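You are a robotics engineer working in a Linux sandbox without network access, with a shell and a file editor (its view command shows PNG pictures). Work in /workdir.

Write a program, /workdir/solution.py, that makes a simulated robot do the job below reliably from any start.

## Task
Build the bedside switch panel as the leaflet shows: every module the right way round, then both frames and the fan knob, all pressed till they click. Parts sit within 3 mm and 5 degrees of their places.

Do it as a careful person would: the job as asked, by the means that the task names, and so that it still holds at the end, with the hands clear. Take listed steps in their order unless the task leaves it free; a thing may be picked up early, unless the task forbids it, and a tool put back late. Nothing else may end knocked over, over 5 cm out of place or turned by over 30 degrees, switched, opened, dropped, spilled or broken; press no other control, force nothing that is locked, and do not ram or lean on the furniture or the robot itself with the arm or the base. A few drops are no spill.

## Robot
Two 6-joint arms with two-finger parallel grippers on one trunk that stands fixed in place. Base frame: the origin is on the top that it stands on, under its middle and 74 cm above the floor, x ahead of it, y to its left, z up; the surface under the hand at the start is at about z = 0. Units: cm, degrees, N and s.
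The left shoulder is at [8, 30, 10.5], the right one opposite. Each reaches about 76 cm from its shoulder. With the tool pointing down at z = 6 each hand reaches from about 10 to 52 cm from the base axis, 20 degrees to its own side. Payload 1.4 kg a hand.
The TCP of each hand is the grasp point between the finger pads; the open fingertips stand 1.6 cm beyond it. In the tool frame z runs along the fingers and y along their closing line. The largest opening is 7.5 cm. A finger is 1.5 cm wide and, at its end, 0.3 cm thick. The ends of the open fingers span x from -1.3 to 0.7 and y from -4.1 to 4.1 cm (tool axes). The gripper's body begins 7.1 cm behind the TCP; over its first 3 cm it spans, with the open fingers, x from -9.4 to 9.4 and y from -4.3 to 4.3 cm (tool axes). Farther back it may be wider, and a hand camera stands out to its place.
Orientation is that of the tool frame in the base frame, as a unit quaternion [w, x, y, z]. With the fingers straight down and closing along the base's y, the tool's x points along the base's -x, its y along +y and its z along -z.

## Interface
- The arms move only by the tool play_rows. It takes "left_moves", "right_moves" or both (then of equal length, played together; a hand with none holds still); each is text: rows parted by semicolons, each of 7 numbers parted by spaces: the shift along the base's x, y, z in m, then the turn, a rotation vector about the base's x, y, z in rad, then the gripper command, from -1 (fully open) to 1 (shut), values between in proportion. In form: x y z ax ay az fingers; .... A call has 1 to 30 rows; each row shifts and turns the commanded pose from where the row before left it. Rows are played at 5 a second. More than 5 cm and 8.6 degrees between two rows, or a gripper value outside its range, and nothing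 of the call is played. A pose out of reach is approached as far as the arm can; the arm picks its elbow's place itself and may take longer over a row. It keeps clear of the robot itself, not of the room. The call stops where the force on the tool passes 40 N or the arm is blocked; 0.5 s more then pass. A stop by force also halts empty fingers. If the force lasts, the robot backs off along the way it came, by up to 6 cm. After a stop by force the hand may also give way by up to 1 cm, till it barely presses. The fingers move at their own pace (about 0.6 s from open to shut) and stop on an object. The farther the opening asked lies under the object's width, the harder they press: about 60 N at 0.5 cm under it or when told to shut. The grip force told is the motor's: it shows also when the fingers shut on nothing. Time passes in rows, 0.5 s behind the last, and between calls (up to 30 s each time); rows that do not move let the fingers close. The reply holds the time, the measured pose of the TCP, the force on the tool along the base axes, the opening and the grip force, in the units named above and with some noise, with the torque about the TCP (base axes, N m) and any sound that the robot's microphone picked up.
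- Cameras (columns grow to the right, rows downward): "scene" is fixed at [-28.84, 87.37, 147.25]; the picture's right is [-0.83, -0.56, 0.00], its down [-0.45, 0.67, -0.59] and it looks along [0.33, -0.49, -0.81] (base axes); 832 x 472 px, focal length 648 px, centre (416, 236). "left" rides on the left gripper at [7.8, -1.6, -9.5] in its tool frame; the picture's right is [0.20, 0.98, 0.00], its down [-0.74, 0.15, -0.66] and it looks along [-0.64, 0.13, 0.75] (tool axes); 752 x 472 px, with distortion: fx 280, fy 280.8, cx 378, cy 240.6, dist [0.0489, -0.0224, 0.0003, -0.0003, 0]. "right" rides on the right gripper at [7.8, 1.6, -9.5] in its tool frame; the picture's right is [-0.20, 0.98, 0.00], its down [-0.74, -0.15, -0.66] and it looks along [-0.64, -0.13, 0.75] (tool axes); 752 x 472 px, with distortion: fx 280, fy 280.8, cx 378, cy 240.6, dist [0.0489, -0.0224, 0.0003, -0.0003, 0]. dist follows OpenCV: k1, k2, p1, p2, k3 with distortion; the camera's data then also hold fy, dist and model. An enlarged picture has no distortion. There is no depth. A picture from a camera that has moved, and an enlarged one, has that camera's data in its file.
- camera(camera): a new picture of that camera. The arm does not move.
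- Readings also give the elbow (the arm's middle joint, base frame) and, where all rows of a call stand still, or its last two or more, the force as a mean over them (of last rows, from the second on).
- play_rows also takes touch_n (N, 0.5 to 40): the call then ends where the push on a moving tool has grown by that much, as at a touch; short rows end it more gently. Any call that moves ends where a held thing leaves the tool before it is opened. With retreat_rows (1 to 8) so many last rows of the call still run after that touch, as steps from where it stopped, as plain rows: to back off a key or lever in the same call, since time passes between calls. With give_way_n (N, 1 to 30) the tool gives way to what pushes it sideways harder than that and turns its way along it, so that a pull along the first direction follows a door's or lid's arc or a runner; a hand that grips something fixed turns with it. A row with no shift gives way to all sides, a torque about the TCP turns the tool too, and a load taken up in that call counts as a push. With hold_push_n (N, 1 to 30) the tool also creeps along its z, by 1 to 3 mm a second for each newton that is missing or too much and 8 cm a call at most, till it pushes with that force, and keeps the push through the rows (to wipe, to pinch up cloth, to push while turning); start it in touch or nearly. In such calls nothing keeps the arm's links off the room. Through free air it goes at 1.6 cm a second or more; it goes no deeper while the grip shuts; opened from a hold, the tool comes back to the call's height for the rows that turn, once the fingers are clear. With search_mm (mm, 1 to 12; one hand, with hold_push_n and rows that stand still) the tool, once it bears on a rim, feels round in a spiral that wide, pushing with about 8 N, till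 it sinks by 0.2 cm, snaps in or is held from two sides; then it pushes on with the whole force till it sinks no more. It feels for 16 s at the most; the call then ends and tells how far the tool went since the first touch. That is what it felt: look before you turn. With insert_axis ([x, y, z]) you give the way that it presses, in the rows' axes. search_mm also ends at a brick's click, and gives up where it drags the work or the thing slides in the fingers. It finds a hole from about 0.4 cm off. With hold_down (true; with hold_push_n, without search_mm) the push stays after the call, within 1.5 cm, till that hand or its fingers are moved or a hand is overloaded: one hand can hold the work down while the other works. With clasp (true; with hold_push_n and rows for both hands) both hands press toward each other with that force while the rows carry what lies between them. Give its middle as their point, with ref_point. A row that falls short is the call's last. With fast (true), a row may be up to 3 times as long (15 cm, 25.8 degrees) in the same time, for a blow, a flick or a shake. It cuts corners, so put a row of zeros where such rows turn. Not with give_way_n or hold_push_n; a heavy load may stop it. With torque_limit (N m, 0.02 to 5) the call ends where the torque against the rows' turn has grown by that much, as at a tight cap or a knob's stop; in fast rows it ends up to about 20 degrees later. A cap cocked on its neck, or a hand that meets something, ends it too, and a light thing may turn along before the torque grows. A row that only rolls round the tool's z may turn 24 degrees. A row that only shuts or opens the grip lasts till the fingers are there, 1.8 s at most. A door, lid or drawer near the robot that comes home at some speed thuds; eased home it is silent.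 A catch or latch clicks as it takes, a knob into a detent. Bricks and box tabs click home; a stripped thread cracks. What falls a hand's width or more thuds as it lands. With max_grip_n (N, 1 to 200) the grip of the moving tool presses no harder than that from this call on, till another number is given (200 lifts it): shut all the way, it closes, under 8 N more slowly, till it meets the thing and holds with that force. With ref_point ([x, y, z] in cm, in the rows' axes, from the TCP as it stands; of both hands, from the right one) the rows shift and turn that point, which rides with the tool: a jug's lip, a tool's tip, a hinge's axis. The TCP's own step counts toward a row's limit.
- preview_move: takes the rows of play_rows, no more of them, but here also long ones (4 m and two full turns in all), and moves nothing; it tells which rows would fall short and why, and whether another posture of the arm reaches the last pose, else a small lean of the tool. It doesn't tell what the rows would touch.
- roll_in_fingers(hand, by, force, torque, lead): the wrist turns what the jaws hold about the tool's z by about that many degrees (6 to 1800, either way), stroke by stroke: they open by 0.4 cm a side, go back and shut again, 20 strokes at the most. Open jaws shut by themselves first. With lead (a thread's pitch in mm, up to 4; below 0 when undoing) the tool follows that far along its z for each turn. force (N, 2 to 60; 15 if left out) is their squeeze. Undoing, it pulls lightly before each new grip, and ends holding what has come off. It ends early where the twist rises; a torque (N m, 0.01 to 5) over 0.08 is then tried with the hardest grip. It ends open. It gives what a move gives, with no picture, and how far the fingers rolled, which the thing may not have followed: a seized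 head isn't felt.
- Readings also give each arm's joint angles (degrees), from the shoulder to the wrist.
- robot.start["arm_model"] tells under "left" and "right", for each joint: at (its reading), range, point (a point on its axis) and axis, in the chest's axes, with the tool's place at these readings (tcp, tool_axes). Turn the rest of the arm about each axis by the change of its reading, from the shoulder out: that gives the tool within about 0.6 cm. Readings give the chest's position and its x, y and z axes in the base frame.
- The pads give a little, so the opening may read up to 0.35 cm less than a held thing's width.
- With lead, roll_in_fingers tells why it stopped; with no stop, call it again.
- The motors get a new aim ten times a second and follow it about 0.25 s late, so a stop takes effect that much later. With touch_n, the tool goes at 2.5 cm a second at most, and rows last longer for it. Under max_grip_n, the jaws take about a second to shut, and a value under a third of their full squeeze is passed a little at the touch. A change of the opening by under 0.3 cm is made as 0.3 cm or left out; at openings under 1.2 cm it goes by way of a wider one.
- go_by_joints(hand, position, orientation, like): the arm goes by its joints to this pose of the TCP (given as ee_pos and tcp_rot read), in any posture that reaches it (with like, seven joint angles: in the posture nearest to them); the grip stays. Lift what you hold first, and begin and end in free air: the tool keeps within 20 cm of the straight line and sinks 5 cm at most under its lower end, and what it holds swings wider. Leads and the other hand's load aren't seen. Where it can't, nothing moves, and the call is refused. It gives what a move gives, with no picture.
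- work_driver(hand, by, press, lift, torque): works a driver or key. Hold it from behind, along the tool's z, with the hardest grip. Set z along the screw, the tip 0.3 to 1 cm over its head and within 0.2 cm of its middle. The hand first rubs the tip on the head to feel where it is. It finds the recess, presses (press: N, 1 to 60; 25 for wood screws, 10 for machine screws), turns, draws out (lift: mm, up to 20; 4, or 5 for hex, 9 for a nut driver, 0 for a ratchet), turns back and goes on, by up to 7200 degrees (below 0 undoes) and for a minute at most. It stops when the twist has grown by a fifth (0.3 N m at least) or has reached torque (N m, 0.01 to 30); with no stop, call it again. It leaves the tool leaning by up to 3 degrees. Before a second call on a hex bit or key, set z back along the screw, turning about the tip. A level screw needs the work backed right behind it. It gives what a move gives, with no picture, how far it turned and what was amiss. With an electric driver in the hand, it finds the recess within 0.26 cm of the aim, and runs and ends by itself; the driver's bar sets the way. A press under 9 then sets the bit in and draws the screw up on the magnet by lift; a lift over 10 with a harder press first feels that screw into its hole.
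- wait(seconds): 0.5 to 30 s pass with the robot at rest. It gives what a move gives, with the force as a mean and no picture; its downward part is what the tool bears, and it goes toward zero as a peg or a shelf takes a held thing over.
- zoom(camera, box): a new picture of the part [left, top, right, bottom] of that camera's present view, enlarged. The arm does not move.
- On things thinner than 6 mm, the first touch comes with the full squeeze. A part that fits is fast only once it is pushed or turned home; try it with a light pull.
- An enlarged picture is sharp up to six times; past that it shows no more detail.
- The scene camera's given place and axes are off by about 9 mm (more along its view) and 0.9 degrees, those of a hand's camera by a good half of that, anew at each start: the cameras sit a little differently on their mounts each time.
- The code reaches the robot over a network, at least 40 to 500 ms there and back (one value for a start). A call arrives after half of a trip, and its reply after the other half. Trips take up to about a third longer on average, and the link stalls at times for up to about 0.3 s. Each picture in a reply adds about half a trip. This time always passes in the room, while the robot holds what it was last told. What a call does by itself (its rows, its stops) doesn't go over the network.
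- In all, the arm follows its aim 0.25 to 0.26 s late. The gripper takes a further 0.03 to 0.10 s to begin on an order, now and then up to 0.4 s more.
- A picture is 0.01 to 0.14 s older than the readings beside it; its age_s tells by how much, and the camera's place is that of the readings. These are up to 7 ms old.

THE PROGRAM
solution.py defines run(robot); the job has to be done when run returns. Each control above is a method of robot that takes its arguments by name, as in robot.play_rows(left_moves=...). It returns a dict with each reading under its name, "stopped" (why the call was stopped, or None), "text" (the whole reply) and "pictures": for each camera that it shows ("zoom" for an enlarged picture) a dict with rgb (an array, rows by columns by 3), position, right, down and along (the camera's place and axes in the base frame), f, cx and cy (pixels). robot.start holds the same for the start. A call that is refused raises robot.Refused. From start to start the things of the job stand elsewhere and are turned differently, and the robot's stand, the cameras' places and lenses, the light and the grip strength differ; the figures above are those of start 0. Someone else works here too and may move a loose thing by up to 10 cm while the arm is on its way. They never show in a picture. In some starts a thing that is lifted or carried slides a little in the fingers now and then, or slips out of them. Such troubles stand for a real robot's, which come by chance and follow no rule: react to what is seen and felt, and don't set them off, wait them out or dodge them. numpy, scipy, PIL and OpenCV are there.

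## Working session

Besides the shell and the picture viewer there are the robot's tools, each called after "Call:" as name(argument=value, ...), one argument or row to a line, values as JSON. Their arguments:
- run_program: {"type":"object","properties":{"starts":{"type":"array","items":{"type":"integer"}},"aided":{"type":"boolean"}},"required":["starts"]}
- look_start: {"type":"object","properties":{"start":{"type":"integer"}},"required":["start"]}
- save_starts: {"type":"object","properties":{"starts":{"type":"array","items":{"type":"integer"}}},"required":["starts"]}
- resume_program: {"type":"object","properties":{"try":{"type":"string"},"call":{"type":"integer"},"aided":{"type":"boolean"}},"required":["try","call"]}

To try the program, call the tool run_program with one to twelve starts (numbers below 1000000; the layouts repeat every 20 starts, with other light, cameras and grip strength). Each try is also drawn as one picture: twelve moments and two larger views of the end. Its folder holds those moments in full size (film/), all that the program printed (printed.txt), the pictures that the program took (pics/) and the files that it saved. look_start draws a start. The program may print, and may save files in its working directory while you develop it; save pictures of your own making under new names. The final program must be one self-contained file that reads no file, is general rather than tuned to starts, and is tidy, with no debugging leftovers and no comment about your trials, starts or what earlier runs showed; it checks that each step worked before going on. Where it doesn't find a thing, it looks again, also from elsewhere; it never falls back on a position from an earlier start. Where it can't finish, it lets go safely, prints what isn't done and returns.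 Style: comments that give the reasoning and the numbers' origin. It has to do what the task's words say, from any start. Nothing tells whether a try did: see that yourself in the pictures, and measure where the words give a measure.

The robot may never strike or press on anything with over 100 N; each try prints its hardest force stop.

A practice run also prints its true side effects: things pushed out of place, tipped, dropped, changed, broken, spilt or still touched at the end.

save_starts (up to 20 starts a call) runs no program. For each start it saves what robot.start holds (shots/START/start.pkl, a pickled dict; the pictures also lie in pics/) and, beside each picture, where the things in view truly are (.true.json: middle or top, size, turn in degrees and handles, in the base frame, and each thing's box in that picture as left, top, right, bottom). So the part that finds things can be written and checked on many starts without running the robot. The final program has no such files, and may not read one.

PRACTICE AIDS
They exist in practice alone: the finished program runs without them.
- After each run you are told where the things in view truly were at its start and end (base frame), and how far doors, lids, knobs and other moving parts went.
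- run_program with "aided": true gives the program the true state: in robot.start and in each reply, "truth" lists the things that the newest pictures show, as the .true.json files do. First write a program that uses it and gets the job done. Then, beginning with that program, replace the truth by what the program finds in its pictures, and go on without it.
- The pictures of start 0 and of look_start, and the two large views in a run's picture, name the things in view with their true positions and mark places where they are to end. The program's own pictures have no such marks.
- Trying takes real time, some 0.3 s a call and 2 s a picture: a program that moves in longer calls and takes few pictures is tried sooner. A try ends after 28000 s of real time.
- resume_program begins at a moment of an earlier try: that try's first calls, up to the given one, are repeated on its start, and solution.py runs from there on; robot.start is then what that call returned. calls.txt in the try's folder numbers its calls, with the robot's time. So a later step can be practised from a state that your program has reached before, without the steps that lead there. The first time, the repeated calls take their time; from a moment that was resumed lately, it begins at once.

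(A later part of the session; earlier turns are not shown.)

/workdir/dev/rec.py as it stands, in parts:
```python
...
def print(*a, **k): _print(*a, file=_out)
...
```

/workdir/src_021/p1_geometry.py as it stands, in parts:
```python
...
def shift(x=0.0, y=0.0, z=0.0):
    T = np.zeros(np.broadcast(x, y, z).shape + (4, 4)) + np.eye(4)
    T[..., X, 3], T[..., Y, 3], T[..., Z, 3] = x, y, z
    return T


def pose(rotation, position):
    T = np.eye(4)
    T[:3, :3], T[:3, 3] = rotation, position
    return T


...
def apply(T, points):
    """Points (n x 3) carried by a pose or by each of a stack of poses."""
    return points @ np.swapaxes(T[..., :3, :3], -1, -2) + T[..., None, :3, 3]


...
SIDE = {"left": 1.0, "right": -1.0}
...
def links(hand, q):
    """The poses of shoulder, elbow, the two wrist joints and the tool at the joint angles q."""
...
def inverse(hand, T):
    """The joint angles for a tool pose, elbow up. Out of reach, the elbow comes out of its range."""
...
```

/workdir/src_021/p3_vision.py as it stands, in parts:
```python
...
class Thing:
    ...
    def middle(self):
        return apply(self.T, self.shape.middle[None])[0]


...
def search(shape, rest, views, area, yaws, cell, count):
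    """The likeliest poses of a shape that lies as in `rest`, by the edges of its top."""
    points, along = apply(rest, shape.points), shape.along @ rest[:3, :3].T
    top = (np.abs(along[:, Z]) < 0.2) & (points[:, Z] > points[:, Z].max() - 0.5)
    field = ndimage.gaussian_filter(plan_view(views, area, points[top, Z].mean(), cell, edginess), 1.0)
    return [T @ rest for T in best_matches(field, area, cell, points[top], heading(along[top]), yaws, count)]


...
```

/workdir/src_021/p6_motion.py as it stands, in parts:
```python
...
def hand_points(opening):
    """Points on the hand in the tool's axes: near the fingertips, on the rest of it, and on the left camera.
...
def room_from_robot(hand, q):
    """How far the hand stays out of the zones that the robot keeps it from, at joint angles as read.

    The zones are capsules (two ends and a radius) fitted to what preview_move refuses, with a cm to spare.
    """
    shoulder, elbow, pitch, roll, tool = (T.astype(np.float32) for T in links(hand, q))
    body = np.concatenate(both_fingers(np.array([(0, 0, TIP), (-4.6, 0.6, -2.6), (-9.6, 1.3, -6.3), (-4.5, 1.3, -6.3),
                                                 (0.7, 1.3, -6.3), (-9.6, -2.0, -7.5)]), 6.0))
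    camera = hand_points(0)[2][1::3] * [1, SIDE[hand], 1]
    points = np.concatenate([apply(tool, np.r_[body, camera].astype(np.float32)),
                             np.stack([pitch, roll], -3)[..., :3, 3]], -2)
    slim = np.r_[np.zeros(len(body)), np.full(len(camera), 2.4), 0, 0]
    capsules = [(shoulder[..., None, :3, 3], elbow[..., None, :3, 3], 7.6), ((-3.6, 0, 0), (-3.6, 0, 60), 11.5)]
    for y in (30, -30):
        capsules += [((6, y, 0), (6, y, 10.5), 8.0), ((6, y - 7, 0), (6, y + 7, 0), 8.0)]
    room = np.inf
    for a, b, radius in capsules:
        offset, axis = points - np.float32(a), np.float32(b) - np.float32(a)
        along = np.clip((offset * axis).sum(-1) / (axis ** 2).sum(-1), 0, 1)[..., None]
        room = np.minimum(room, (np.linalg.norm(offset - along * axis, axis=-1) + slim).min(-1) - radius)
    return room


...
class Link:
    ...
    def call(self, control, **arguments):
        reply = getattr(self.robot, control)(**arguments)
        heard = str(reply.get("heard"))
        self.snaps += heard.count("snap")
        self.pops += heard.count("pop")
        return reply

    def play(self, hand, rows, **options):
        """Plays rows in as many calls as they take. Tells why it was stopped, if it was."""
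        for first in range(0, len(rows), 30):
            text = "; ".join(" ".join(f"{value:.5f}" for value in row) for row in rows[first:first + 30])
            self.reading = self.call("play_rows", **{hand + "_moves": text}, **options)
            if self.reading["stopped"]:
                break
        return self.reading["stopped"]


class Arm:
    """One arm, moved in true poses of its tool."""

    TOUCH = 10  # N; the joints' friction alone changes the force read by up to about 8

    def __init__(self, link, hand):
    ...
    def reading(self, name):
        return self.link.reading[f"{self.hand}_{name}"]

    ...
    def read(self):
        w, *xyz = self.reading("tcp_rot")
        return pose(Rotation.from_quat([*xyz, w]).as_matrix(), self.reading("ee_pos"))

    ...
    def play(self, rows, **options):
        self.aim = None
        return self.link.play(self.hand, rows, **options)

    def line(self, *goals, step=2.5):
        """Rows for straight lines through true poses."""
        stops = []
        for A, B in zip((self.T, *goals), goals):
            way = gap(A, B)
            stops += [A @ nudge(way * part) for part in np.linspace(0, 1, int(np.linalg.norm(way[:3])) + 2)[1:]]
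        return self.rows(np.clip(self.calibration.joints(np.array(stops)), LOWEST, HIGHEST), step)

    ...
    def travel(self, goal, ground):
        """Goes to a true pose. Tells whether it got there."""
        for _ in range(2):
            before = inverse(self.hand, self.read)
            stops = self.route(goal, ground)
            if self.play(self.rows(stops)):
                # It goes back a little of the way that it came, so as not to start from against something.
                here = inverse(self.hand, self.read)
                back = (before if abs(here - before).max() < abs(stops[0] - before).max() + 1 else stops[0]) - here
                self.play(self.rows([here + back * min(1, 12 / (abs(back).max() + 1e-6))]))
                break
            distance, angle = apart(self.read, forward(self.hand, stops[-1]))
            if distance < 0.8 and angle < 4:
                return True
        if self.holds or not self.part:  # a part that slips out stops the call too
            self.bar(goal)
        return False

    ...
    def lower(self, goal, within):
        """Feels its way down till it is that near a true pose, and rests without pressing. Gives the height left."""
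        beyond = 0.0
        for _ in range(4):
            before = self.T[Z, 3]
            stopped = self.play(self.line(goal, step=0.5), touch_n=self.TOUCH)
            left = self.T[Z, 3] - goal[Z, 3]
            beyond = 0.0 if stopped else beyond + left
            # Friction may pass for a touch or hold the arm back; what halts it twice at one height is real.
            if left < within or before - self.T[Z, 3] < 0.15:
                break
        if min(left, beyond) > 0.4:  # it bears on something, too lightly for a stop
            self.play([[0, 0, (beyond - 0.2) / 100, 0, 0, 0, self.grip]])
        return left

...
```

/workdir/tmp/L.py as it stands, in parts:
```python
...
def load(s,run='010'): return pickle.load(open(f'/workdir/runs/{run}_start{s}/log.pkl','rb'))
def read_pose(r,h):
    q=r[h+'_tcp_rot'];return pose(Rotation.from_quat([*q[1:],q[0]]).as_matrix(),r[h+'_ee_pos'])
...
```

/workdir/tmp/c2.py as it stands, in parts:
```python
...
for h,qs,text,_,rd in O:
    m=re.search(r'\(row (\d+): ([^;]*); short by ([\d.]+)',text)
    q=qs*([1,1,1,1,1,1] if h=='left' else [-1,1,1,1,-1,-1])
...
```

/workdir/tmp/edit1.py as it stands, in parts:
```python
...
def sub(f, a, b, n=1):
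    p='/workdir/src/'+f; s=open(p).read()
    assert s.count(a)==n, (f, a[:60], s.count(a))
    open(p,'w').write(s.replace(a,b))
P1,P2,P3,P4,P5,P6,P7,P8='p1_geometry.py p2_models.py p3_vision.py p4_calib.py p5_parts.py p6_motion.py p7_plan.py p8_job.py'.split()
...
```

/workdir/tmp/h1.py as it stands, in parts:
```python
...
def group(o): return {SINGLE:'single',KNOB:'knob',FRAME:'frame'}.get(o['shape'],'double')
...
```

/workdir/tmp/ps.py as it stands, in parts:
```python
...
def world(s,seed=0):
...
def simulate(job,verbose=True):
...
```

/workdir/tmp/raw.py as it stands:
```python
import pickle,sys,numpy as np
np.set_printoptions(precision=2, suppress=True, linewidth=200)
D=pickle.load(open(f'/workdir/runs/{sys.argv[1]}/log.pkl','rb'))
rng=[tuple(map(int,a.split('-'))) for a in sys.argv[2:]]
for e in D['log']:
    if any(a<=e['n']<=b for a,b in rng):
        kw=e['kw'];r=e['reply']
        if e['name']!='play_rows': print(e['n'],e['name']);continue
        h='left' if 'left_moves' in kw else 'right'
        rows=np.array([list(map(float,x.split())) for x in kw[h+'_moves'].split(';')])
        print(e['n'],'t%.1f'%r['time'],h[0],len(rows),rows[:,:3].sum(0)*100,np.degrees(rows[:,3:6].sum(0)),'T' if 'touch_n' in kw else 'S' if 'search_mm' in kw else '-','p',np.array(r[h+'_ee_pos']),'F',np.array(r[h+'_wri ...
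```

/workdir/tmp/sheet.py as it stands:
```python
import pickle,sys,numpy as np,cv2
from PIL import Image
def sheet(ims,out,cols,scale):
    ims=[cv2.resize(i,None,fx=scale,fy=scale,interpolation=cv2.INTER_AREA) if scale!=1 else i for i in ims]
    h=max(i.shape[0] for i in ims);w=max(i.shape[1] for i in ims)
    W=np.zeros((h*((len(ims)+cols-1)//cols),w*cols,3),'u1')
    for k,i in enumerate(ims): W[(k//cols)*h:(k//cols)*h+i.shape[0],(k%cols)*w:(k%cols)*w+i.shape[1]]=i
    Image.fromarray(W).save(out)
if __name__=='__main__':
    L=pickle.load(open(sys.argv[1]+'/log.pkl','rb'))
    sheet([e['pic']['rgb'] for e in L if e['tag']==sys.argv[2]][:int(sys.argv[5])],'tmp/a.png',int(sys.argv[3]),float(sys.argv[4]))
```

```bash
cd /workdir; export OMP_NUM_THREADS=1; python3 tmp/raw.py 021_start35 161-167; cat > tmp/q35.py <<'E'
import sys; sys.path.insert(0,'/workdir/tmp')
from L import *
import pickle
D=pickle.load(open('/workdir/runs/021_start35/log.pkl','rb'))
for e in D['log']:
    if 162<=e['n']<=166 and e['name']=='play_rows':
        r=e['reply']; w,*xyz=r['right_tcp_rot']; T=pose(Rotation.from_quat([*xyz,w]).as_matrix(), r['right_ee_pos'])
        q=inverse('right',T); print(e['n'],q, r['right_joint angles'], room_from_robot('right',q), r['stopped'])
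        sh,el,pi,ro,to=links('right',q)
        cam=hand_points(0)[2]*[1,-1,1]
        print(apply(to,cam).round(1).tolist()); print('elbow',el[:3,3],'pitch',pi[:3,3],'roll',ro[:3,3])
E
cat tmp/L.py | head -20; python3 tmp/q35.py; ls tmp/*.py | tr '\n' ' '
```

```text
161 camera
162 t305.9 r 5 [ -6.13  -6.63 -10.39] [-29.22 -22.8   10.31] - p [ 22.13 -44.1    6.77] F [ 0.6 -0.6  1.7] M [ 0.06  0.03 -0.03] 5.62  
163 zoom
164 t306.9 r 1 [-0.85  0.05 -0.92] [-0.65  0.4   0.46] - p [ 22.04 -44.12   6.69] F [-0.4  0.   0.2] M [0.01 0.02 0.01] 5.62  
165 t307.9 r 9 [-0.76  0.07 -4.15] [-0.65  0.34  0.75] T p [ 21.93 -44.11   6.52] F [-0.4 -0.3  0.5] M [-0.01  0.    0.01] 5.62  
166 t308.7 r 9 [-0.65  0.06 -3.98] [-0.65  0.34  0.75] T p [ 21.92 -44.11   6.52] F [ 0.4  0.2 -0.1] M [-0.02  0.01 -0.02] 5.62  
167 t311.1 r 8 [ 2.14  9.47 10.38] [12.6  34.39 47.04] - p [ 24.24 -34.73  17.17] F [ 0.3 -1.   1.7] M [-0.01  0.01 -0.02] 5.62  
import glob,pickle,time,sys,os
for _f in sorted(glob.glob('/workdir/src/p[0-9]*.py')): exec(compile(open(_f).read(),_f,'exec'))
sys.path.insert(0,'/workdir/tmp')
from sheet import sheet
np.set_printoptions(precision=2, suppress=True, linewidth=200)
def draw(view,things,im=None,col=(0,255,0),z=1,others=None):
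    if im is None: im=cv2.resize((255*(view.rgb/255.)**0.7).astype('u1'),None,fx=z,fy=z,interpolation=cv2.INTER_CUBIC)
    for t in things:
        i=edges_in_sight(view,t,[o for o in (things if others is None else others) if o is not t])
        for p in (view.project(apply(t.T,t.shape.points[i]))+.5)*z: cv2.circle(im,(int(p[0]),int(p[1])),1,col,-1)
    return im
STARTS=(0,1,3,7,9,10,13,14,15,16,17,18)
def load(s,run='010'): return pickle.load(open(f'/workdir/runs/{run}_start{s}/log.pkl','rb'))
def read_pose(r,h):
    q=r[h+'_tcp_rot'];return pose(Rotation.from_quat([*q[1:],q[0]]).as_matrix(),r[h+'_ee_pos'])
def mkviews(L,tags=('survey',)):
    V=[]
    for e in L:
        if e['tag'] in tags:
            v=View(e['pic'],e['cam'],e['read'][e['cam']+'_grip_width']);v.truth=e['truth'];v.tag=e['tag'];v.read=e['read'];V.append(v)
162 [-38.31 -41.84  60.34  32.07  -5.35   6.36] [-38.3, -41.9, 0.0, 150.4, 32.0, 95.4, 6.4] 0.7413070678710945 None
[[15.5, -32.8, 8.2], [14.5, -33.7, 8.2], [13.6, -34.6, 8.2], [14.1, -31.3, 8.6], [13.1, -32.2, 8.6], [12.2, -33.1, 8.6], [14.4, -31.7, 11.2], [13.4, -32.6, 11.2], [12.5, -33.5, 11.2]]
elbow [ -6.25 -20.32  30.17] pitch [ 13.48 -35.91  28.09] roll [ 17.16 -38.82  22.37]
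164 [-38.4  -41.92  60.51  32.04  -5.51   6.49] [-38.5, -42.0, 0.0, 150.6, 32.0, 95.3, 6.4] 0.735193061828614 None
[[15.4, -32.8, 8.2], [14.5, -33.7, 8.2], [13.5, -34.6, 8.2], [14.0, -31.3, 8.6], [13.1, -32.2, 8.6], [12.1, -33.1, 8.6], [14.4, -31.6, 11.1], [13.4, -32.5, 11.1], [12.5, -33.4, 11.1]]
elbow [ -6.25 -20.29  30.14] pitch [ 13.44 -35.9   28.02] roll [ 17.12 -38.82  22.3 ]
165 [-38.65 -42.17  60.98  31.8   -5.36   6.3 ] [-38.7, -42.1, 0.0, 151.0, 31.8, 95.3, 6.3] 0.6938188552856452 None
[[15.3, -32.8, 8.0], [14.4, -33.7, 8.0], [13.4, -34.6, 8.0], [13.9, -31.3, 8.4], [13.0, -32.2, 8.4], [12.0, -33.1, 8.4], [14.2, -31.6, 11.0], [13.3, -32.5, 11.0], [12.3, -33.4, 11.0]]
elbow [ -6.28 -20.18  30.07] pitch [ 13.34 -35.87  27.85] roll [ 17.01 -38.81  22.13]
166 [-38.67 -42.19  60.99  31.82  -5.34   6.28] [-38.7, -42.1, 0.0, 151.0, 31.8, 95.3, 6.3] 0.685019779205323 None
[[15.3, -32.8, 8.0], [14.4, -33.7, 8.0], [13.4, -34.6, 8.0], [13.9, -31.3, 8.4], [13.0, -32.2, 8.4], [12.0, -33.1, 8.4], [14.2, -31.6, 11.0], [13.3, -32.5, 11.0], [12.3, -33.4, 11.0]]
elbow [ -6.28 -20.17  30.06] pitch [ 13.34 -35.87  27.85] roll [ 17.   -38.81  22.13]
tmp/E.py tmp/J.py tmp/L.py tmp/S.py tmp/b1.py tmp/b2.py tmp/c1.py tmp/c2.py tmp/c3.py tmp/c4.py tmp/c5.py tmp/c6.py tmp/c7.py tmp/c8.py tmp/c9.py tmp/calerr.py tmp/calerr2.py tmp/calfit.py tmp/calfit2.py tmp/crop.py tmp/d1.py tmp/e1.py tmp/e2.py tmp/e3.py tmp/e4.py tmp/e5.py tmp/edit1.py tmp/edit2.py tmp/edit3.py tmp/edit4.py tmp/endstate.py tmp/ent.py tmp/ent2.py tmp/ent3.py tmp/f1.py tmp/f2.py tmp/f3.py tmp/final_test.py tmp/g.py tmp/h1.py tmp/h2.py tmp/h3.py tmp/h4.py tmp/h5.py tmp/h6.py tmp/heard.py tmp/hold.py tmp/ins.py tmp/ins2.py tmp/k0.py tmp/k1.py tmp/k2.py tmp/lib.py tmp/mem.py tmp/mkset.py tmp/p1.py tmp/path.py tmp/pic.py tmp/pl.py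 tmp/pr.py tmp/ps.py tmp/q35.py tmp/raw.py tmp/rl.py tmp/rt.py tmp/sheet.py tmp/show.py tmp/slips.py tmp/st.py tmp/st2.py tmp/surv_sight.py tmp/sv.py tmp/sv2.py tmp/sv3.py tmp/t1.py tmp/t10.py tmp/t11.py tmp/t12.py tmp/t13.py tmp/t14.py tmp/t15.py tmp/t16.py tmp/t17.py tmp/t18.py tmp/t19.py tmp/t2.py tmp/t20.py tmp/t21.py tmp/t22.py tmp/t23.py tmp/t3.py tmp/t4.py tmp/t5.py tmp/t6.py tmp/t7.py tmp/t8.py tmp/t9.py tmp/tb.py tmp/tb2.py tmp/tr.py 
```

```bash
cd /workdir; export OMP_NUM_THREADS=1; python3 - <<'E'
import pickle,glob,collections
D=pickle.load(open('/workdir/runs/021_start35/log.pkl','rb'))
e=[e for e in D['log'] if e['n']==165][0]
print({k:v for k,v in e['reply'].items() if k not in ('truth','pictures') and not k.startswith(('left','chest'))})
E
grep -c "far as the arm can" runs/02[01]_*/dev.txt runs/019_*/dev.txt | grep -v ":0"; grep -h "far as the arm can" runs/02[01]_*/dev.txt runs/019_*/dev.txt | sed 's/.*far as the arm can//' | cut -c1-70 | sed 's/[0-9.]\+/N/g' | sort | uniq -c; grep -l preview tmp/*.py dev/*.py; ls runs | cut -c1-3 | uniq -c | tr '\n' ' '
```

```text
{'stopped': None, 'time': 307.9, 'right_ee_pos': [21.93, -44.11, 6.52], 'right_tcp_rot': [0.311, 0.374, 0.863, -0.136], 'right_wrist_force': [-0.4, -0.3, 0.5], 'right_moment': [-0.01, 0.0, 0.01], 'right_grip_width': 5.62, 'right_grip_force': 0.1, 'right_joint angles': [-38.7, -42.1, 0.0, 151.0, 31.8, 95.3, 6.3], 'right_elbow': [-6.28, -20.2, 30.08], 'right hand out of reach, approached as far as the arm can': "row 2 (row 2: the arm would meet the robot's body; short by 0.5 cm and 0.0 degrees)", "right joints allow a turn about the tool's z of": [120.0, 0.0]}
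runs/020_start10/dev.txt:2
runs/020_start4/dev.txt:2
runs/021_start23/dev.txt:1
runs/021_start32/dev.txt:2
runs/021_start34/dev.txt:20
runs/021_start35/dev.txt:3
      6 : row N (row N: joint N at its end (N is at the shoulder); short by N
     24 : row N (row N: the arm would meet the robot's body; short by N cm a
tmp/final_test.py
dev/x3.py
      1 002       1 003       1 004       1 005       1 006       1 007       1 008       3 009      12 010       1 011       1 012       3 013       4 014       3 015      12 016       3 017      12 018      12 019      12 020      12 021 
```

```bash
cd /workdir; export OMP_NUM_THREADS=1; cat > tmp/q36.py <<'E'
import sys; sys.path.insert(0,'/workdir/tmp')
from L import *
for run in sorted(glob.glob('/workdir/runs/0[12]*_start*/log.pkl')):
    if int(run.split('/')[-2][:3])<18: continue
    D=pickle.load(open(run,'rb'))
    for e in D['log']:
        r=e['reply']
        for k,v in r.items():
            if 'out of reach' in k:
                h=k.split()[0]; q=inverse(h,read_pose(r,h)); sh,el,pi,ro,to=links(h,q)
                cam=apply(to,hand_points(0)[2]*[1,SIDE[h],1]); d=np.linalg.norm(cam-sh[:3,3],axis=1).min()
                print(run.split('/')[-2],e['n'],h[0],q.round(),'room %.1f'%room_from_robot(h,q),'cam-sh %.1f'%d, 'z%.0f'%to[2,3],v[13:40],v[-32:])
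E
python3 tmp/q36.py; cat dev/x3.py | head -50
```

```text
018_start12 438 l [-6.  4.  0. 87. -4. 52.] room 11.2 cam-sh 23.6 z17 1: joint 4 at its end (1 is short by 2.3 cm and 5.0 degrees)
018_start12 441 l [-5.  4.  1. 88. -5. 54.] room 10.9 cam-sh 23.4 z17  joint 4 at its end (1 is a short by 1.1 cm and 2.0 degrees)
018_start12 498 l [-5.  4.  0. 88. -5. 54.] room 10.9 cam-sh 23.6 z17  joint 4 at its end (1 is a short by 1.1 cm and 2.0 degrees)
020_start10 72 l [-57.  53. -58.  84.  -7.  12.] room 9.1 cam-sh 33.9 z10  joint 4 at its end (1 is a short by 0.8 cm and 2.0 degrees)
020_start10 73 l [-58.  52. -57.  84.  -7.  12.] room 9.0 cam-sh 33.6 z10  joint 4 at its end (1 is a short by 0.9 cm and 0.0 degrees)
020_start4 157 l [-45.  49. -62.  86.  -9.  50.] room 14.2 cam-sh 38.3 z15  joint 4 at its end (1 is a short by 0.8 cm and 3.0 degrees)
020_start4 245 r [16. 34. -5. 84.  9. 20.] room 9.9 cam-sh 24.1 z6  joint 4 at its end (1 is a short by 1.4 cm and 3.0 degrees)
021_start23 251 l [-94.  -2.  55.  40.  41.  85.] room 0.8 cam-sh 20.6 z4  the arm would meet the rob short by 0.5 cm and 1.0 degrees)
021_start32 449 l [-10.   8.  -5.  88.  -5.  44.] room 11.3 cam-sh 23.8 z17  joint 4 at its end (1 is a short by 1.1 cm and 2.0 degrees)
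021_start32 629 l [-14.  11.  -9.  88.  -5.  35.] room 9.6 cam-sh 23.8 z17  joint 4 at its end (1 is a short by 1.0 cm and 2.0 degrees)
021_start34 82 r [-19. -47.  60.  37.  30. -31.] room 1.0 cam-sh 5.1 z9  the arm would meet the rob short by 1.8 cm and 2.0 degrees)
021_start34 83 r [-19. -47.  60.  37.  30. -31.] room 1.0 cam-sh 5.1 z9  the arm would meet the rob short by 1.7 cm and 2.0 degrees)
021_start34 84 r [-19. -47.  60.  37.  30. -31.] room 1.0 cam-sh 5.1 z9  the arm would meet the rob short by 2.1 cm and 7.0 degrees)
021_start34 85 r [-19. -47.  60.  37.  30. -31.] room 1.0 cam-sh 5.1 z9  the arm would meet the rob short by 2.2 cm and 7.0 degrees)
021_start34 251 r [-19. -47.  60.  37.  30. -31.] room 0.9 cam-sh 5.0 z9  the arm would meet the rob short by 1.5 cm and 2.0 degrees)
021_start34 252 r [-19. -47.  60.  37.  30. -31.] room 0.9 cam-sh 5.0 z9  the arm would meet the rob short by 1.6 cm and 2.0 degrees)
021_start34 253 r [-19. -47.  60.  37.  30. -31.] room 0.9 cam-sh 5.0 z9  the arm would meet the rob short by 0.4 cm and 8.0 degrees)
021_start34 254 r [-19. -47.  60.  37.  30. -31.] room 0.9 cam-sh 5.0 z9  the arm would meet the rob short by 0.4 cm and 8.0 degrees)
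021_start34 255 r [-19. -47.  60.  37.  30. -31.] room 0.9 cam-sh 4.9 z9  the arm would meet the rob short by 0.3 cm and 7.0 degrees)
021_start34 256 r [-19. -47.  60.  37.  30. -31.] room 0.9 cam-sh 4.9 z9  the arm would meet the rob short by 0.3 cm and 7.0 degrees)
021_start34 257 r [-19. -47.  60.  37.  30. -31.] room 0.9 cam-sh 4.9 z9  the arm would meet the rob short by 0.3 cm and 7.0 degrees)
021_start34 258 r [-19. -47.  60.  37.  30. -31.] room 0.9 cam-sh 4.9 z9  the arm would meet the rob short by 0.4 cm and 7.0 degrees)
021_start34 259 r [-19. -47.  60.  37.  30. -31.] room 0.9 cam-sh 5.0 z9  the arm would meet the rob short by 0.4 cm and 8.0 degrees)
021_start34 260 r [-19. -47.  60.  37.  30. -31.] room 0.9 cam-sh 5.0 z9  the arm would meet the rob short by 0.4 cm and 8.0 degrees)
021_start34 261 r [-19. -47.  60.  37.  30. -31.] room 0.9 cam-sh 5.0 z9  the arm would meet the rob short by 0.5 cm and 7.0 degrees)
021_start34 262 r [-19. -47.  60.  37.  30. -31.] room 0.9 cam-sh 5.0 z9  the arm would meet the rob short by 0.4 cm and 7.0 degrees)
021_start34 263 r [-19. -47.  60.  37.  30. -31.] room 0.9 cam-sh 5.0 z9  the arm would meet the rob short by 0.5 cm and 5.0 degrees)
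021_start34 264 r [-19. -47.  60.  37.  30. -31.] room 0.9 cam-sh 5.0 z9  the arm would meet the rob short by 0.5 cm and 5.0 degrees)
021_start34 265 r [-19. -47.  60.  37.  30. -31.] room 0.9 cam-sh 4.9 z9  the arm would meet the rob short by 0.4 cm and 8.0 degrees)
021_start34 266 r [-19. -47.  61.  37.  30. -31.] room 0.9 cam-sh 4.9 z9  the arm would meet the rob short by 0.4 cm and 8.0 degrees)
021_start35 164 r [-38. -42.  61.  32.  -6.   6.] room 0.7 cam-sh 5.3 z7  the arm would meet the rob short by 1.3 cm and 1.0 degrees)
021_start35 165 r [-39. -42.  61.  32.  -5.   6.] room 0.7 cam-sh 5.3 z7  the arm would meet the rob short by 0.5 cm and 0.0 degrees)
021_start35 166 r [-39. -42.  61.  32.  -5.   6.] room 0.7 cam-sh 5.3 z7  the arm would meet the rob short by 0.5 cm and 0.0 degrees)

def run(robot):
    import pickle, time
    link = Link(robot); out = []
    rng = np.random.default_rng(int(abs(robot.start["left_ee_pos"][0] * 1000 + robot.start["right_ee_pos"][2] * 77777)))
    arms = {h: Arm(link, h) for h in SIDE}
    for h, arm in arms.items():
        arm.play(arm.rows([inverse(h, lookout(h, *WAITING))]))
    t0 = time.time()
    for k in range(260):
        h = ("left", "right")[k % 2]; arm = arms[h]
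        while True:
            mode = rng.random()
            if mode < 0.7:
                r, a = rng.uniform(6, 26), rng.uniform(-130, 130)
                p = arm_root(h) + r * np.array([np.cos(np.radians(a)), np.sin(np.radians(a)), 0])
            elif mode < 0.85:
                p = np.array([rng.uniform(0, 18), rng.uniform(-12, 16) * SIDE[h], 0])
            else:
                p = np.array([rng.uniform(10, 40), rng.uniform(-35, -15) * SIDE[h], 0])
            p[2] = rng.uniform(2, 16)
            T = tool_pose(p, rng.uniform(-180, 180), rng.uniform(-55, 55))
            q = inverse(h, T)
            if leeway(q) > 0 and apart(forward(h, q), T)[0] < 0.01: break
        q0 = inverse(h, arm.read)
        qs = q0 + (q - q0) * (1 - np.linspace(1, 0, 31)[:, None] ** 1.6)
        P = forward(h, qs)
        turns = Rotation.from_matrix(P[1:, :3, :3] @ np.swapaxes(P[:-1, :3, :3], 1, 2)).as_rotvec()
        rows = np.c_[np.diff(P[:, :3, 3], axis=0) / 100, turns, np.full(30, -0.5)]
        try:
            r = robot.preview_move(**{h + "_moves": "; ".join(" ".join("%.5f" % v for v in row) for row in rows)})
            out.append((h, qs, r["text"], {k: v for k, v in r.items() if k not in ("text", "pictures")}))
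        except robot.Refused as e:
            out.append((h, qs, "REFUSED " + str(e), {}))
        if time.time() - t0 > 420: break
    pickle.dump((out, link.reading), open("prev.pkl", "wb"))
    print(len(out), time.time() - t0)
```

```bash
cd /workdir; export OMP_NUM_THREADS=1; python3 tmp/raw.py 021_start34 78-88 246-270 | cut -c1-120; grep -n "STEP\|SURVEY\|DROP" runs/021_start34/dev.txt | cut -c1-150 | sed -n 1,45p
```

```text
78 t131.8 l 3 [ 0.04 -0.03 -1.78] [-0.19  0.01 -0.26] - p [32.45  5.68  7.82] F [-0.1  0.8  3.4] M [0.03 0.05 0.04] 0.0 
79 t133.7 l 6 [ 0.31  0.61 -3.21] [3.47 0.75 0.15] - p [32.48  5.77  6.94] F [-0.4  0.2 15.6] M [0.02 0.09 0.  ] 0.0  sn
80 t134.9 l 3 [-0.26 -0.52  7.32] [-3.11 -0.82 -0.24] - p [32.4   5.72 11.3 ] F [-1.   0.7 -0.5] M [-0.07 -0.01  0.01] 0
81 t141.3 l 8 [-8.33 29.86  5.93] [ 3.34 -5.82  1.8 ] - p [23.98 35.86 17.04] F [1.1 2.  1. ] M [-0.01 -0.07 -0.04] 0.0 
82 t143.9 r 9 [ 2.6   4.98 -9.7 ] [  8.15 -41.87  23.41] - p [ 26.83 -30.54   8.78] F [-0.9  0.6  0.1] M [-0.03  0.03 -0
83 t144.8 r 1 [-0.8   0.1  -1.52] [0.96 1.92 0.09] - p [ 26.83 -30.55   8.78] F [-0.2  0.   0.8] M [-0.01  0.04 -0.05] 5
84 t149.4 r 7 [-2.87 -4.74  8.3 ] [ -6.63  43.48 -24.29] - p [ 26.83 -30.54   8.78] F [-0.5 -0.5  0.7] M [0.   0.08 0.  
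85 t150.2 r 7 [-2.86 -4.75  8.3 ] [ -6.63  43.48 -24.3 ] - p [ 26.83 -30.54   8.78] F [ 0.2 -0.1  0.2] M [ 0.   -0.01 -0
86 t151.9 l 5 [ -0.34 -16.98  -9.78] [ -0.98   6.17 -23.41] - p [23.66 18.14  7.4 ] F [-2.3  1.8 -1.1] M [-0.02 -0.03  0
87 zoom
88 t153.1 l 1 [-0.23  0.54 -1.  ] [ 0.84  0.04 -0.79] - p [23.37 18.8   6.29] F [ 0.3 -1.6  0.5] M [ 0.03  0.03 -0.01] 5
246 t448.0 l 1 [ 0.17 -0.1  -1.73] [-0.25  0.1   0.09] - p [39.41  5.79  9.18] F [-3.   1.2 -1.3] M [0.01 0.05 0.03] 0.0
247 t449.5 l 4 [ 0.03  0.01 -1.94] [-0.25  0.11  0.09] - p [39.55  5.79  8.  ] F [ 2.2 -1.7  7.7] M [ 0.08  0.05 -0.01] 
248 t451.6 l 7 [-0.43  0.79 -3.93] [3.84 3.3  0.17] - p [39.54  5.74  7.04] F [-2.6  1.5 14.5] M [0.   0.12 0.01] 0.0  s
249 t453.0 l 4 [ 0.45 -0.79  8.02] [-4.01 -3.22 -0.18] - p [39.79  5.99 10.82] F [-4.   2.4 -0.8] M [-0.02 -0.04  0.  ] 
250 t457.6 l 9 [-15.72  29.59   6.42] [ 4.25 -0.68  0.92] - p [24.16 35.44 17.72] F [ 0.8 -1.1  0.4] M [0.04 0.02 0.03] 
251 t458.5 r 1 [-0.79  0.07 -1.48] [0.88 1.8  0.03] - p [ 26.71 -30.54   8.62] F [ 0.4 -1.   0.4] M [-0.02  0.01 -0.05] 
252 t459.4 r 1 [-0.68  0.1  -1.36] [0.96 1.92 0.09] - p [ 26.71 -30.54   8.62] F [0.5 0.  0.5] M [0.01 0.   0.04] 5.59  
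253 t462.3 r 6 [ 0.02  0.53 -1.26] [-17.55  42.86   1.7 ] - p [ 26.71 -30.54   8.61] F [-0.1  0.8  0.5] M [ 0.   -0.02  
254 t463.2 r 6 [ 0.02  0.53 -1.25] [-17.55  42.86   1.7 ] - p [ 26.71 -30.54   8.61] F [0.4 0.  0.4] M [-0.01  0.02  0.0
255 t466.2 r 8 [ 0.13  0.6  -1.25] [-21.16  52.21   3.1 ] - p [ 26.7  -30.54   8.6 ] F [-0.6  0.3  0.3] M [ 0.01 -0.02  
256 t467.0 r 8 [ 0.14  0.6  -1.24] [-21.15  52.21   3.21] - p [ 26.7  -30.54   8.6 ] F [0.8 0.5 1.3] M [-0.01  0.   -0.0
257 t470.4 r 5 [-0.09  0.45 -1.23] [-13.67  33.53   0.83] - p [ 26.7  -30.54   8.59] F [0.2 0.1 0. ] M [-0.02  0.   -0.0
258 t471.3 r 5 [-0.09  0.45 -1.22] [-13.67  33.53   0.83] - p [ 26.7  -30.54   8.59] F [ 0.8 -0.3  0. ] M [-0.01  0.01  
259 t474.6 r 9 [ 0.25  0.67 -1.22] [-24.42  61.57   4.94] - p [ 26.69 -30.54   8.58] F [ 1.3 -0.2  0.4] M [-0.01 -0.01  
260 t475.4 r 9 [ 0.26  0.67 -1.21] [-24.55  61.54   4.88] - p [ 26.69 -30.53   8.58] F [-0.2  0.1 -0.3] M [-0.01  0.    
261 t478.6 r 4 [-0.21  0.35 -1.21] [-9.7  24.36  0.13] - p [ 26.69 -30.53   8.58] F [1.6 0.2 0.4] M [-0.03  0.03  0.  ] 
262 t479.5 r 4 [-0.21  0.35 -1.21] [-9.7  24.36  0.13] - p [ 26.69 -30.53   8.58] F [ 0.7 -0.7  0.5] M [-0.03  0.   -0.0
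263 t482.7 r 3 [-0.37  0.25 -1.23] [-5.51 15.3  -0.1 ] - p [ 26.69 -30.53   8.57] F [-0.1 -0.1  0.4] M [-0.01  0.02 -0.0
264 t483.6 r 3 [-0.37  0.25 -1.22] [-5.51 15.3  -0.1 ] - p [ 26.69 -30.53   8.57] F [0.1 0.7 0.2] M [0.   0.02 0.02] 5.5
265 t486.8 r 10 [ 0.39  0.74 -1.2 ] [-27.45  71.13   6.97] - p [ 26.68 -30.53   8.57] F [-0.1 -0.2  0.4] M [-0.02  0.   
266 t487.6 r 10 [ 0.4   0.73 -1.2 ] [-27.45  71.13   6.97] - p [ 26.68 -30.53   8.55] F [0.6 0.4 1. ] M [-0.01  0.   -0.
267 t495.9 r 15 [ 1.31  0.88 -1.37] [ 16.99  59.65 -78.64] - p [ 27.97 -29.68   7.17] F [-0.4  0.1 -0.9] M [ 0.04 -0.02 
268 zoom
269 t497.0 r 1 [ 0.1   0.17 -1.15] [-0.15  1.4   0.48] - p [ 28.08 -29.45   6.19] F [ 1.4 -0.1  0.6] M [ 0.02  0.02 -0.0
270 t499.1 r 7 [-0.04 -0.06 -3.48] [-0.2  -0.1  -0.15] T p [ 28.03 -29.54   2.61] F [-0.5 -0.1  1.1] M [0.05 0.06 0.03] 
2:SURVEY #38 ['left', 'right'] 0 72s panel [36.12  2.62] -1.3 missing []
4:STEP #38 t39 regulator (regulator) right IN 15 15 w4.5 sure [ 33.15 -23.1    2.98] [36.21  6.92  5.26] c1.6
15:STEP #59 t99 lamp (lamp) left IN 0 0 w4.5 sure [33.81 35.61  2.38] [32.93  7.07  5.26] c0.4
26:STEP #80 t135 lamp (lamp) right via 47 -40 w4.5 ? [ 27.87 -29.31   1.98] [21.4  -0.6   3.21] c4.2
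29:STEP #83 t145 lamp (lamp) left via -1 -1 w4.5 ? [22.73 20.1   1.84] [23.81 20.    1.93] c6.3
36:STEP #96 t168 lamp (lamp) left via 51 -35 w4.5 ? [24.93 21.13  1.82] [25.2  20.8   4.01] c3.9
38:STEP #98 t178 lamp (lamp) left via 51 -35 w4.5 sure [24.64 20.8   1.99] [25.2  20.8   4.01] c3.8
40:DROP #105 lamp f 0.18 [22.22 20.46  6.67]
41:SURVEY #126 ['left'] 6 12s panel [36.09  2.64] -1.3 missing []
44:STEP #126 t215 lamp (lamp) left via 7 -14 w4.5 ? [20.81 20.31  1.4 ] [23.81 20.    1.93] c6.4
46:STEP #128 t233 lamp (lamp) left via 13 -9 w4.5 sure [20.51 20.09  1.72] [19.6  15.    1.13] c6.3
50:STEP #139 t254 lamp (lamp) left via 50 -35 w4.5 sure [19.63 13.47  1.  ] [19.6  13.4   3.21] c3.8
53:STEP #150 t278 lamp (lamp) left IN -1 0 w4.5 sure [19.48 13.37  1.61] [30.62  7.06  5.26] c0.4
63:STEP #170 t304 privacy (privacy) left IN 5 5 w4.5 sure [26.01 28.6   2.35] [39.4   6.76  5.26] c0.6
65:DROP #177 privacy f 0.57 [34.42 18.22 11.86]
66:SURVEY #198 ['left'] 6 42s panel [36.09  2.61] -1.2 missing []
69:STEP #198 t337 privacy (privacy) left via 20 20 w1.8 ? [33.41 14.85  1.78] [25.19 20.58  0.82] c11.7
73:STEP #208 t383 privacy (privacy) left via -44 49 w3.8 ? [25.17 20.52  2.43] [18.6  15.8   1.13] c8.4
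77:STEP #218 t407 privacy (privacy) left via -31 55 w4.5 ? [18.52 17.57  1.02] [19.6  13.4   3.21] c4.1
80:STEP #229 t427 privacy (privacy) left IN 6 5 w4.5 ? [19.99 12.94  1.61] [39.52  6.84  5.26] c0.6
92:STEP #249 t453 lamp (lamp) right via 47 -40 w4.5 ? [ 27.87 -29.31   1.98] [21.4  -0.2   3.21] c4.5
95:STEP #252 t459 lamp (lamp) right via 2 1 w4.5 ? [ 27.87 -29.31   1.98] [ 27.2  -27.99   1.93] c6.9
98:STEP #254 t463 lamp (lamp) right via -8 -9 w4.5 ? [ 27.87 -29.31   1.98] [ 28.   -28.2    1.93] c7.0
101:STEP #256 t467 lamp (lamp) right via 12 11 w4.5 ? [ 27.87 -29.31   1.98] [ 27.2  -27.99   1.93] c7.0
104:STEP #258 t471 lamp (lamp) right via -18 -19 w4.5 ? [ 27.87 -29.31   1.98] [ 33.   -26.4    1.93] c7.2
107:STEP #260 t475 lamp (lamp) right via 22 21 w4.5 ? [ 27.87 -29.31   1.98] [ 27.2  -27.99   1.93] c7.2
110:STEP #262 t480 lamp (lamp) right via 32 31 w4.5 ? [ 27.87 -29.31   1.98] [ 27.2  -27.99   1.93] c7.5
113:STEP #264 t484 lamp (lamp) right via -28 -29 w4.5 ? [ 27.87 -29.31   1.98] [ 30.8  -27.21   1.93] c7.7
116:STEP #266 t488 lamp (lamp) right via 0 0 w3.2 ? [ 27.87 -29.31   1.98] [ 27.2  -27.99   1.93] c7.7
119:STEP #277 t509 lamp (lamp) right via -36 50 w4.5 ? [ 28.05 -26.58   1.82] [21.2  -5.    3.21] c4.3
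123:STEP #288 t532 lamp (lamp) left IN 7 5 w4.5 ? [21.48 -4.27  1.61] [41.66  6.71  5.26] c0.6
125:STEP #291 t538 lamp (lamp) left IN 5 5 w4.5 sure [21.41 -4.77  1.92] [41.66  6.71  5.26] c0.6
136:STEP #314 t573 blank (blank) left IN 5 5 w4.5 ? [33.99 21.1   2.36] [34.63 -1.86  5.26] c0.6
146:STEP #334 t601 service (service) right IN 5 5 w4.5 ? [ 25.44 -20.7    2.39] [32.39 -1.88  5.26] c0.6
148:STEP #337 t606 service (service) right IN 0 0 w4.5 sure [ 25.56 -20.6    2.52] [32.39 -1.88  5.26] c0.7
162:STEP #362 t642 charger (charger) left via -37 50 w4.5 ? [23.05 33.78  1.83] [25.2  22.4   4.01] c4.1
165:STEP #374 t666 charger (charger) left IN 1 0 w4.5 ? [25.5  22.34  2.41] [30.51 -1.47  5.26] c0.5
167:STEP #376 t668 charger (charger) left IN -5 -5 w4.5 sure [25.57 22.94  2.59] [30.51 -1.47  5.26] c1.0
178:STEP lamp none
179:SURVEY #433 ['left', 'right'] 0 20s panel [36.04  2.62] -1.2 missing []
182:STEP #433 t740 lamp (lamp) right via 46 -40 w4.5 sure [ 37.91 -17.31   1.93] [ 33.6  -19.2    4.01] c4.2
185:STEP #443 t782 lamp (lamp) right IN 5 5 w4.5 sure [ 33.73 -19.42   2.41] [37.07 -1.7   5.26] c0.8
197:STEP #464 t812 socket (socket) left IN 9 10 w4.5 sure [34.94 30.76  2.23] [40.49 -1.7   5.26] c1.0
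210:STEP #488 t845 frame (frame) left IN 0 0 w5.8 ? [43.64 28.67  1.82] [35.96  6.61  4.97] c0.5
223:STEP #512 t876 frame (frame) right IN 5 5 w5.8 ? [ 42.71 -21.4    1.97] [35.85 -1.87  4.97] c0.7
```

```bash
cd /workdir; export OMP_NUM_THREADS=1; ls runs/*/prev.pkl; cat > tmp/q37.py <<'E'
import sys,re; sys.path.insert(0,'/workdir/tmp')
from L import *
ok={'left':[],'right':[]};bad={'left':[],'right':[]}
for f in glob.glob('/workdir/runs/*/prev.pkl'):
    out,_=pickle.load(open(f,'rb'))
    for h,qs,text,r in out:
        m=re.search(r"row (\d+)[^;]{0,60}would meet the robot",text)
        m0=re.search(r"row (\d+)",text)
        if m: k=int(m.group(1)); bad[h].append(qs[k]); ok[h]+=list(qs[1:k])
        elif not m0 and 'REFUSED' not in text: ok[h]+=list(qs[1:])
for h in ok: ok[h]=np.array(ok[h]);bad[h]=np.array(bad[h])
print({h:(len(ok[h]),len(bad[h])) for h in ok}); print(out[0][2][:300])
src=open('/workdir/src/p6_motion.py').read()
new=np.array([[-19,-47,60,37,30,-31],[-38.67,-42.19,60.99,31.82,-5.34,6.28]])
for slim in (2.4,1.5,1.0,0.5,0):
    exec(src.replace('np.full(len(camera), 2.4)','np.full(len(camera), %f)'%slim))
    ro=np.concatenate([room_from_robot(h,ok[h]) for h in ok]); rb=np.concatenate([room_from_robot(h,bad[h]) for h in ok])
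    print(slim,'ok but room<0: %d of %d'%((ro<0).sum(),len(ro)),'bad room top',np.sort(rb)[::-1][:12].round(1),'new',room_from_robot('right',new))
E
python3 tmp/q37.py
```

```text
runs/014_start1/prev.pkl
runs/014_start2/prev.pkl
runs/014_start4/prev.pkl
runs/014_start5/prev.pkl
{'left': (13668, 167), 'right': (13762, 162)}
every row is in reach
2.4 ok but room<0: 2859 of 27430 bad room top [ 1.   0.5  0.3  0.1 -0.1 -0.1 -0.1 -0.1 -0.2 -0.2 -0.2 -0.2] new [0.98 0.68]
1.5 ok but room<0: 3372 of 27430 bad room top [ 0.5  0.1  0.1 -0.1 -0.2 -0.3 -0.3 -0.3 -0.4 -0.4 -0.4 -0.4] new [ 0.08 -0.22]
1.0 ok but room<0: 3835 of 27430 bad room top [ 0.1  0.1 -0.1 -0.2 -0.3 -0.3 -0.3 -0.4 -0.4 -0.4 -0.4 -0.4] new [-0.42 -0.72]
0.5 ok but room<0: 4434 of 27430 bad room top [ 0.1 -0.2 -0.3 -0.3 -0.3 -0.4 -0.4 -0.4 -0.4 -0.4 -0.4 -0.5] new [-0.92 -1.22]
0 ok but room<0: 5148 of 27430 bad room top [ 0.1 -0.2 -0.3 -0.3 -0.4 -0.4 -0.4 -0.4 -0.4 -0.5 -0.5 -0.6] new [-1.42 -1.72]
```

```bash
cd /workdir/tmp; export OMP_NUM_THREADS=1; cat > edit5.py <<'E'
from edit1 import *
sub(P6,"np.full(len(camera), 2.4)","np.full(len(camera), 1.0)")
sub(P6,"fitted to what preview_move refuses, with a cm to spare.","fitted to what preview_move refuses, with a little to spare.")
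sub(P6,'''        return self.reading["stopped"]

''','''        return self.reading["stopped"]

    @property
    def fell_short(self):
        """Whether a row was out of reach; the robot then takes the pose that it got to as its aim."""
        return any("out of reach" in name for name in self.reading)

''')
sub(P6,'''            if distance < 0.8 and angle < 4:
                return True
''','''            if distance < 0.8 and angle < 4:
                return True
            if self.link.fell_short:  # at the edge of a zone round the robot, the way out is ahead and up
                self.play(self.line(shift(2, 0, 1) @ self.T))
''')
sub(P6,"beyond = 0.0 if stopped else beyond + left","beyond = 0.0 if stopped or self.link.fell_short else beyond + left")
sub(P6,"self.play([[0, 0, (beyond - 0.2) / 100, 0, 0, 0, self.grip]])","self.play([[0, 0, (beyond - 0.2) / 500, 0, 0, 0, self.grip]] * 5)")
E
python3 edit5.py; cat ps.py | head -70; cat rl.py | head -40
```

```text
# planning-only simulation of the whole job on truth layouts
exec(open('/workdir/tmp/L.py').read());use('t10')
import json
KIND={'lamp switch':'lamp','fan regulator':'regulator','privacy switch':'privacy','charger module':'charger','service switch':'service','blank module':'blank','socket module':'socket','cover frame':'frame','fan knob':'knob'}
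class FA:
    def __init__(s,h,c): s.hand,s.calibration,s.barred,s.part=h,c,[],None
_cache={}
def world(s,seed=0):
    rng=np.random.default_rng(seed+s*100)
    cs=s if (s in STARTS and seed==0) else rng.choice(STARTS)
    f=f'/workdir/tmp/w{cs}.pkl'
    if not os.path.exists(f):
        V,cal,M=setup(cs);P=truth_things(V)
        pickle.dump(({h:(c.start,c.told_seat,c.finger_seat,c.errors) for h,c in cal.items()},[m.T for m in M],[(p.kind,p.T,p.truth['centre']) for p in P]),open(f,'wb'))
    C,M,P=pickle.load(open(f,'rb'))
    cal={}
    for h in SIDE:
        c=cal[h]=Calibration(h,*C[h][:2]);c.finger_seat=C[h][2];c.set_errors(e12(C[h][3]))
    T={}
    for cam in ('scene','left','right'):
        for t in json.load(open(f'/workdir/shots/{s}/pics/000_{cam}.true.json'))['things']: T[(t['name'],tuple(t['centre']))]=t
    fitted=pickle.load(open(f'/workdir/tmp/w{s}.pkl','rb'))[2] if os.path.exists(f'/workdir/tmp/w{s}.pkl') else []
    job=Job.__new__(Job);job.arms={h:FA(h,cal[h]) for h in SIDE};job.parts=[];job.boards={};job.fitted=[];job.refuted=[];job.open_seats=list(SEATS)
    for t in T.values():
        x,y,z=t['centre']
        if t['name']=='switch panel': job.panel=Thing(PANEL,shift(x,y,PANEL_TOP)@spin(Z,t['yaw']),'panel')
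        elif t['name']=='parts board': job.boards['left' if y>0 else 'right']=Thing(BOARD,shift(x,y,BOARD_TOP)@spin(Z,t['yaw']),'board')
        elif t['name'] in KIND:
            sh,G=guesses(t);g=G[rng.integers(len(G))]
            for k,TT,c in fitted:
                if k==t['name'] and np.linalg.norm(np.subtract(c,t['centre']))<.3: g=TT
            job.parts.append(Thing(sh,g,KIND[t['name']]))
    return job
def simulate(job,verbose=True):
    out=[];n=0;fail=0
    ln=lambda T:np.degrees(np.arctan2(-T[2,0],-T[2,2]))
    for k_,(kind,seat) in enumerate(SEATS):
        job.open_seats=SEATS[k_:]
        if not any(p.kind==kind for p in job.parts): out.append(kind[:3]+':none');continue
        txt=kind[:3]+':'
        for it in range(8):
            part,st=job.next_step(kind,seat)
            if st is None:
                part=[p for p in job.parts if p.kind==kind][0];txt+='FAIL'+str(part.middle.round(0))+'t%.0f'%np.degrees(np.arccos(min(1,part.T[2,2])));fail+=1;job.failed=getattr(job,'failed',[])+[(part,seat,list(job.parts),job.panel.shape)];break
            txt+=('[%s]'%part.kind[:3] if part.kind!=kind else '')+'%s(%d,%d)'%(st.arm.hand[0],round(ln(part.T@st.grasp)),round(ln(st.place@st.grasp)))+('' if st.width>4.4 or part.shape is not SINGLE else '*');part.T=st.place;n+=1
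            if st.last: break
        else: txt+='LOOP';fail+=1
        if st is not None:
            pk=pokes_of(KINDS[kind].shape);pl=job.panel.T@seat@shift(z=PROUD);c=grasp_costs(st.arm,Ground(job.others(part)),pl[None],pk,3.0)[0]+apart(st.place@st.grasp,pl@pk.poses)[1]/300
            txt+='p%d'%round(ln(pk.poses[c.argmin()])) if np.isfinite(c).any() else 'pFAIL'
        job.parts.remove(part);job.fitted.append((part.shape,seat));job.panel.shape=panel_shape(job.fitted)
        out.append(txt)
    return n,fail,out
if __name__=='__main__':
    seed=int(sys.argv[1])
    for s in map(int,sys.argv[2:]):
        job=world(s,seed);t0=time.time();k=len(job.parts)
        n,fail,out=simulate(job)
        print(s,k,n,'%.0fs'%(time.time()-t0),' '.join(out) if os.environ.get('V') else ' '.join(o for o in out if 'FAIL' in o or '[' in o or 'LOOP' in o or 'none' in o),flush=True)
# planner on random layouts: rl.py first count
exec(open('/workdir/tmp/ps.py').read().split("\nif __name__")[0])
def random_world(seed):
    rng=np.random.default_rng(seed);s=int(rng.choice([0,1,3,4,6,7,9,10,12,15,16,17]));job=world(s,seed+1)
    # stand-off and side shift as in the 20 layouts, a little wider
    bx=rng.choice([rng.uniform(24.5,36.5),34.9]);cy=rng.uniform(-11,10)
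    yaw=rng.choice([-90,-90,0,90,180])+rng.uniform(-10,10)
    job.panel.T=shift(min(36.5,bx+rng.uniform(-9,2)) if bx>30 else bx+rng.uniform(-5,2),cy+rng.uniform(-2.5,2.5),PANEL_TOP)@spin(Z,yaw)
    for h,b in job.boards.items():
        new=shift(bx+rng.uniform(-.5,1.3),cy+SIDE[h]*rng.uniform(24,26),BOARD_TOP)@spin(Z,-90+rng.uniform(-7,7));D=new@inv(b.T);b.T=new
        for p in job.parts:
            if not hasattr(p,'m') and np.linalg.norm((inv(D)@new)[:2,3]-p.middle[:2])<21: p.T=D@p.T;p.m=1
    return job,s
if __name__=='__main__':
    for seed in range(int(sys.argv[1]),int(sys.argv[1])+int(sys.argv[2])):
        job,s=random_world(seed);t0=time.time();k=len(job.parts);P=job.panel.T
        n,fail,out=simulate(job)
        print(seed,s,'panel',P[:2,3].round(),round(heading(P[:3,0])),'bx %.0f'%job.boards['left'].middle[0],k,n,'%.0fs'%(time.time()-t0),' '.join(o for o in out if 'FAIL' in o or '[' in o or 'LOOP' in o),flush=True)
```

```bash
cd /workdir/tmp; export OMP_NUM_THREADS=1; cat > edit6.py <<'E'
from edit1 import *
sub(P6,'''            self.reading = self.call("play_rows", **{hand + "_moves": text}, **options)
            if self.reading["stopped"]:
''','''            try:
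                self.reading = self.call("play_rows", **{hand + "_moves": text}, **options)
            except self.robot.Refused as refusal:  # nothing has moved, so it is dealt with like a stop
                return str(refusal)
            if self.reading["stopped"]:
''')
E
python3 edit6.py; (timeout 560 python3 ps.py 0 0 1 2 3 4 5 6 7 8 9 > ps_a.txt 2>&1 &  timeout 560 python3 ps.py 0 10 11 12 13 14 15 16 17 18 19 > ps_b.txt 2>&1; wait); cat ps_a.txt ps_b.txt | cut -c1-200
```

```text
0 13 24 38s 
1 13 22 37s 
2 13 20 22s 
3 13 23 36s 
4 12 16 16s lam:none
5 12 16 13s lam:none
6 13 17 20s 
7 13 21 37s 
8 12 19 20s lam:none
9 13 21 28s 
10 13 20 33s 
11 12 17 12s lam:none
12 13 23 39s 
13 11 16 11s ser:FAIL[ 16. -31.   3.]t0 cha:none lam:none
14 12 17 19s lam:none
15 13 23 32s 
16 13 16 9s 
17 12 20 18s lam:none
18 12 23 35s lam:none
19 12 20 26s pri:none
```

```bash
cd /workdir/tmp; export OMP_NUM_THREADS=1; cat > q38.py <<'E'
exec(open('/workdir/tmp/ps.py').read().split("\nif __name__")[0])
src=open('/workdir/src/p6_motion.py').read()
for slim in (2.4,1.0):
    exec(src.replace('np.full(len(camera), 1.0)','np.full(len(camera), %f)'%slim))
    for seed in (0,1,2,3):
        job=world(13,seed); n,fail,out=simulate(job); print(slim,seed,[o for o in out if o.startswith('ser')])
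print([(p.kind,p.middle.round(1)) for p in world(13,0).parts])
E
python3 q38.py; ls ../runs | grep "start13$\|start33$"; grep -h "STEP.*service" ../runs/0[12][0189]_start13/dev.txt ../runs/*_start33/dev.txt
```

```text
2.4 0 ['ser:r(-30,-30)*r(0,0)p5']
2.4 1 ['ser:r(-40,-40)*r(0,0)p0']
2.4 2 ['ser:r(-30,-30)*r(0,0)p5']
2.4 3 ['ser:r(-30,-30)*r(0,0)p5']
1.0 0 ['ser:FAIL[ 16. -31.   3.]t0']
1.0 1 ['ser:FAIL[ 16. -31.   3.]t0']
1.0 2 ['ser:FAIL[ 16. -31.   3.]t0']
1.0 3 ['ser:FAIL[ 16. -31.   3.]t0']
[('lamp', array([ 16.2, -37.8,   2.6])), ('regulator', array([ 24.3, -39.7,   3.2])), ('privacy', array([15.3, 17.3,  1.8])), ('lamp', array([18.2, 10.4,  1.7])), ('service', array([ 16.1, -30.9,   2.5])), ('blank', array([24.8, 10.7,  2.4])), ('lamp', array([ 27.3, -25.8,   1.7])), ('socket', array([24.8, 18. ,  2.3])), ('frame', array([34.3, 18.3,  2. ])), ('frame', array([ 33.5, -30.6,   2.2])), ('knob', array([ 13.1, -23.8,   1.7]))]
010_start13
016_start13
018_start13
020_start13
STEP #212 t372 service (service) right via -40 -40 w4.5 sure [ 16.15 -30.83   2.53] [ 22.4  -23.4    4.04] c4.2
STEP #224 t393 service (service) right IN 6 5 w4.5 sure [ 22.53 -23.27   2.42] [27.12 -2.06  5.27] c0.6
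STEP #318 t614 service (service) right via -41 -40 w4.5 sure [ 16.14 -30.73   2.56] [ 25.2  -25.2    4.01] c4.2
STEP #330 t635 service (service) right IN 6 5 w4.5 sure [ 25.26 -25.08   2.41] [27.34 -1.95  5.26] c0.6grep: ../runs/*_start33/dev.txt: No such file or directory
```

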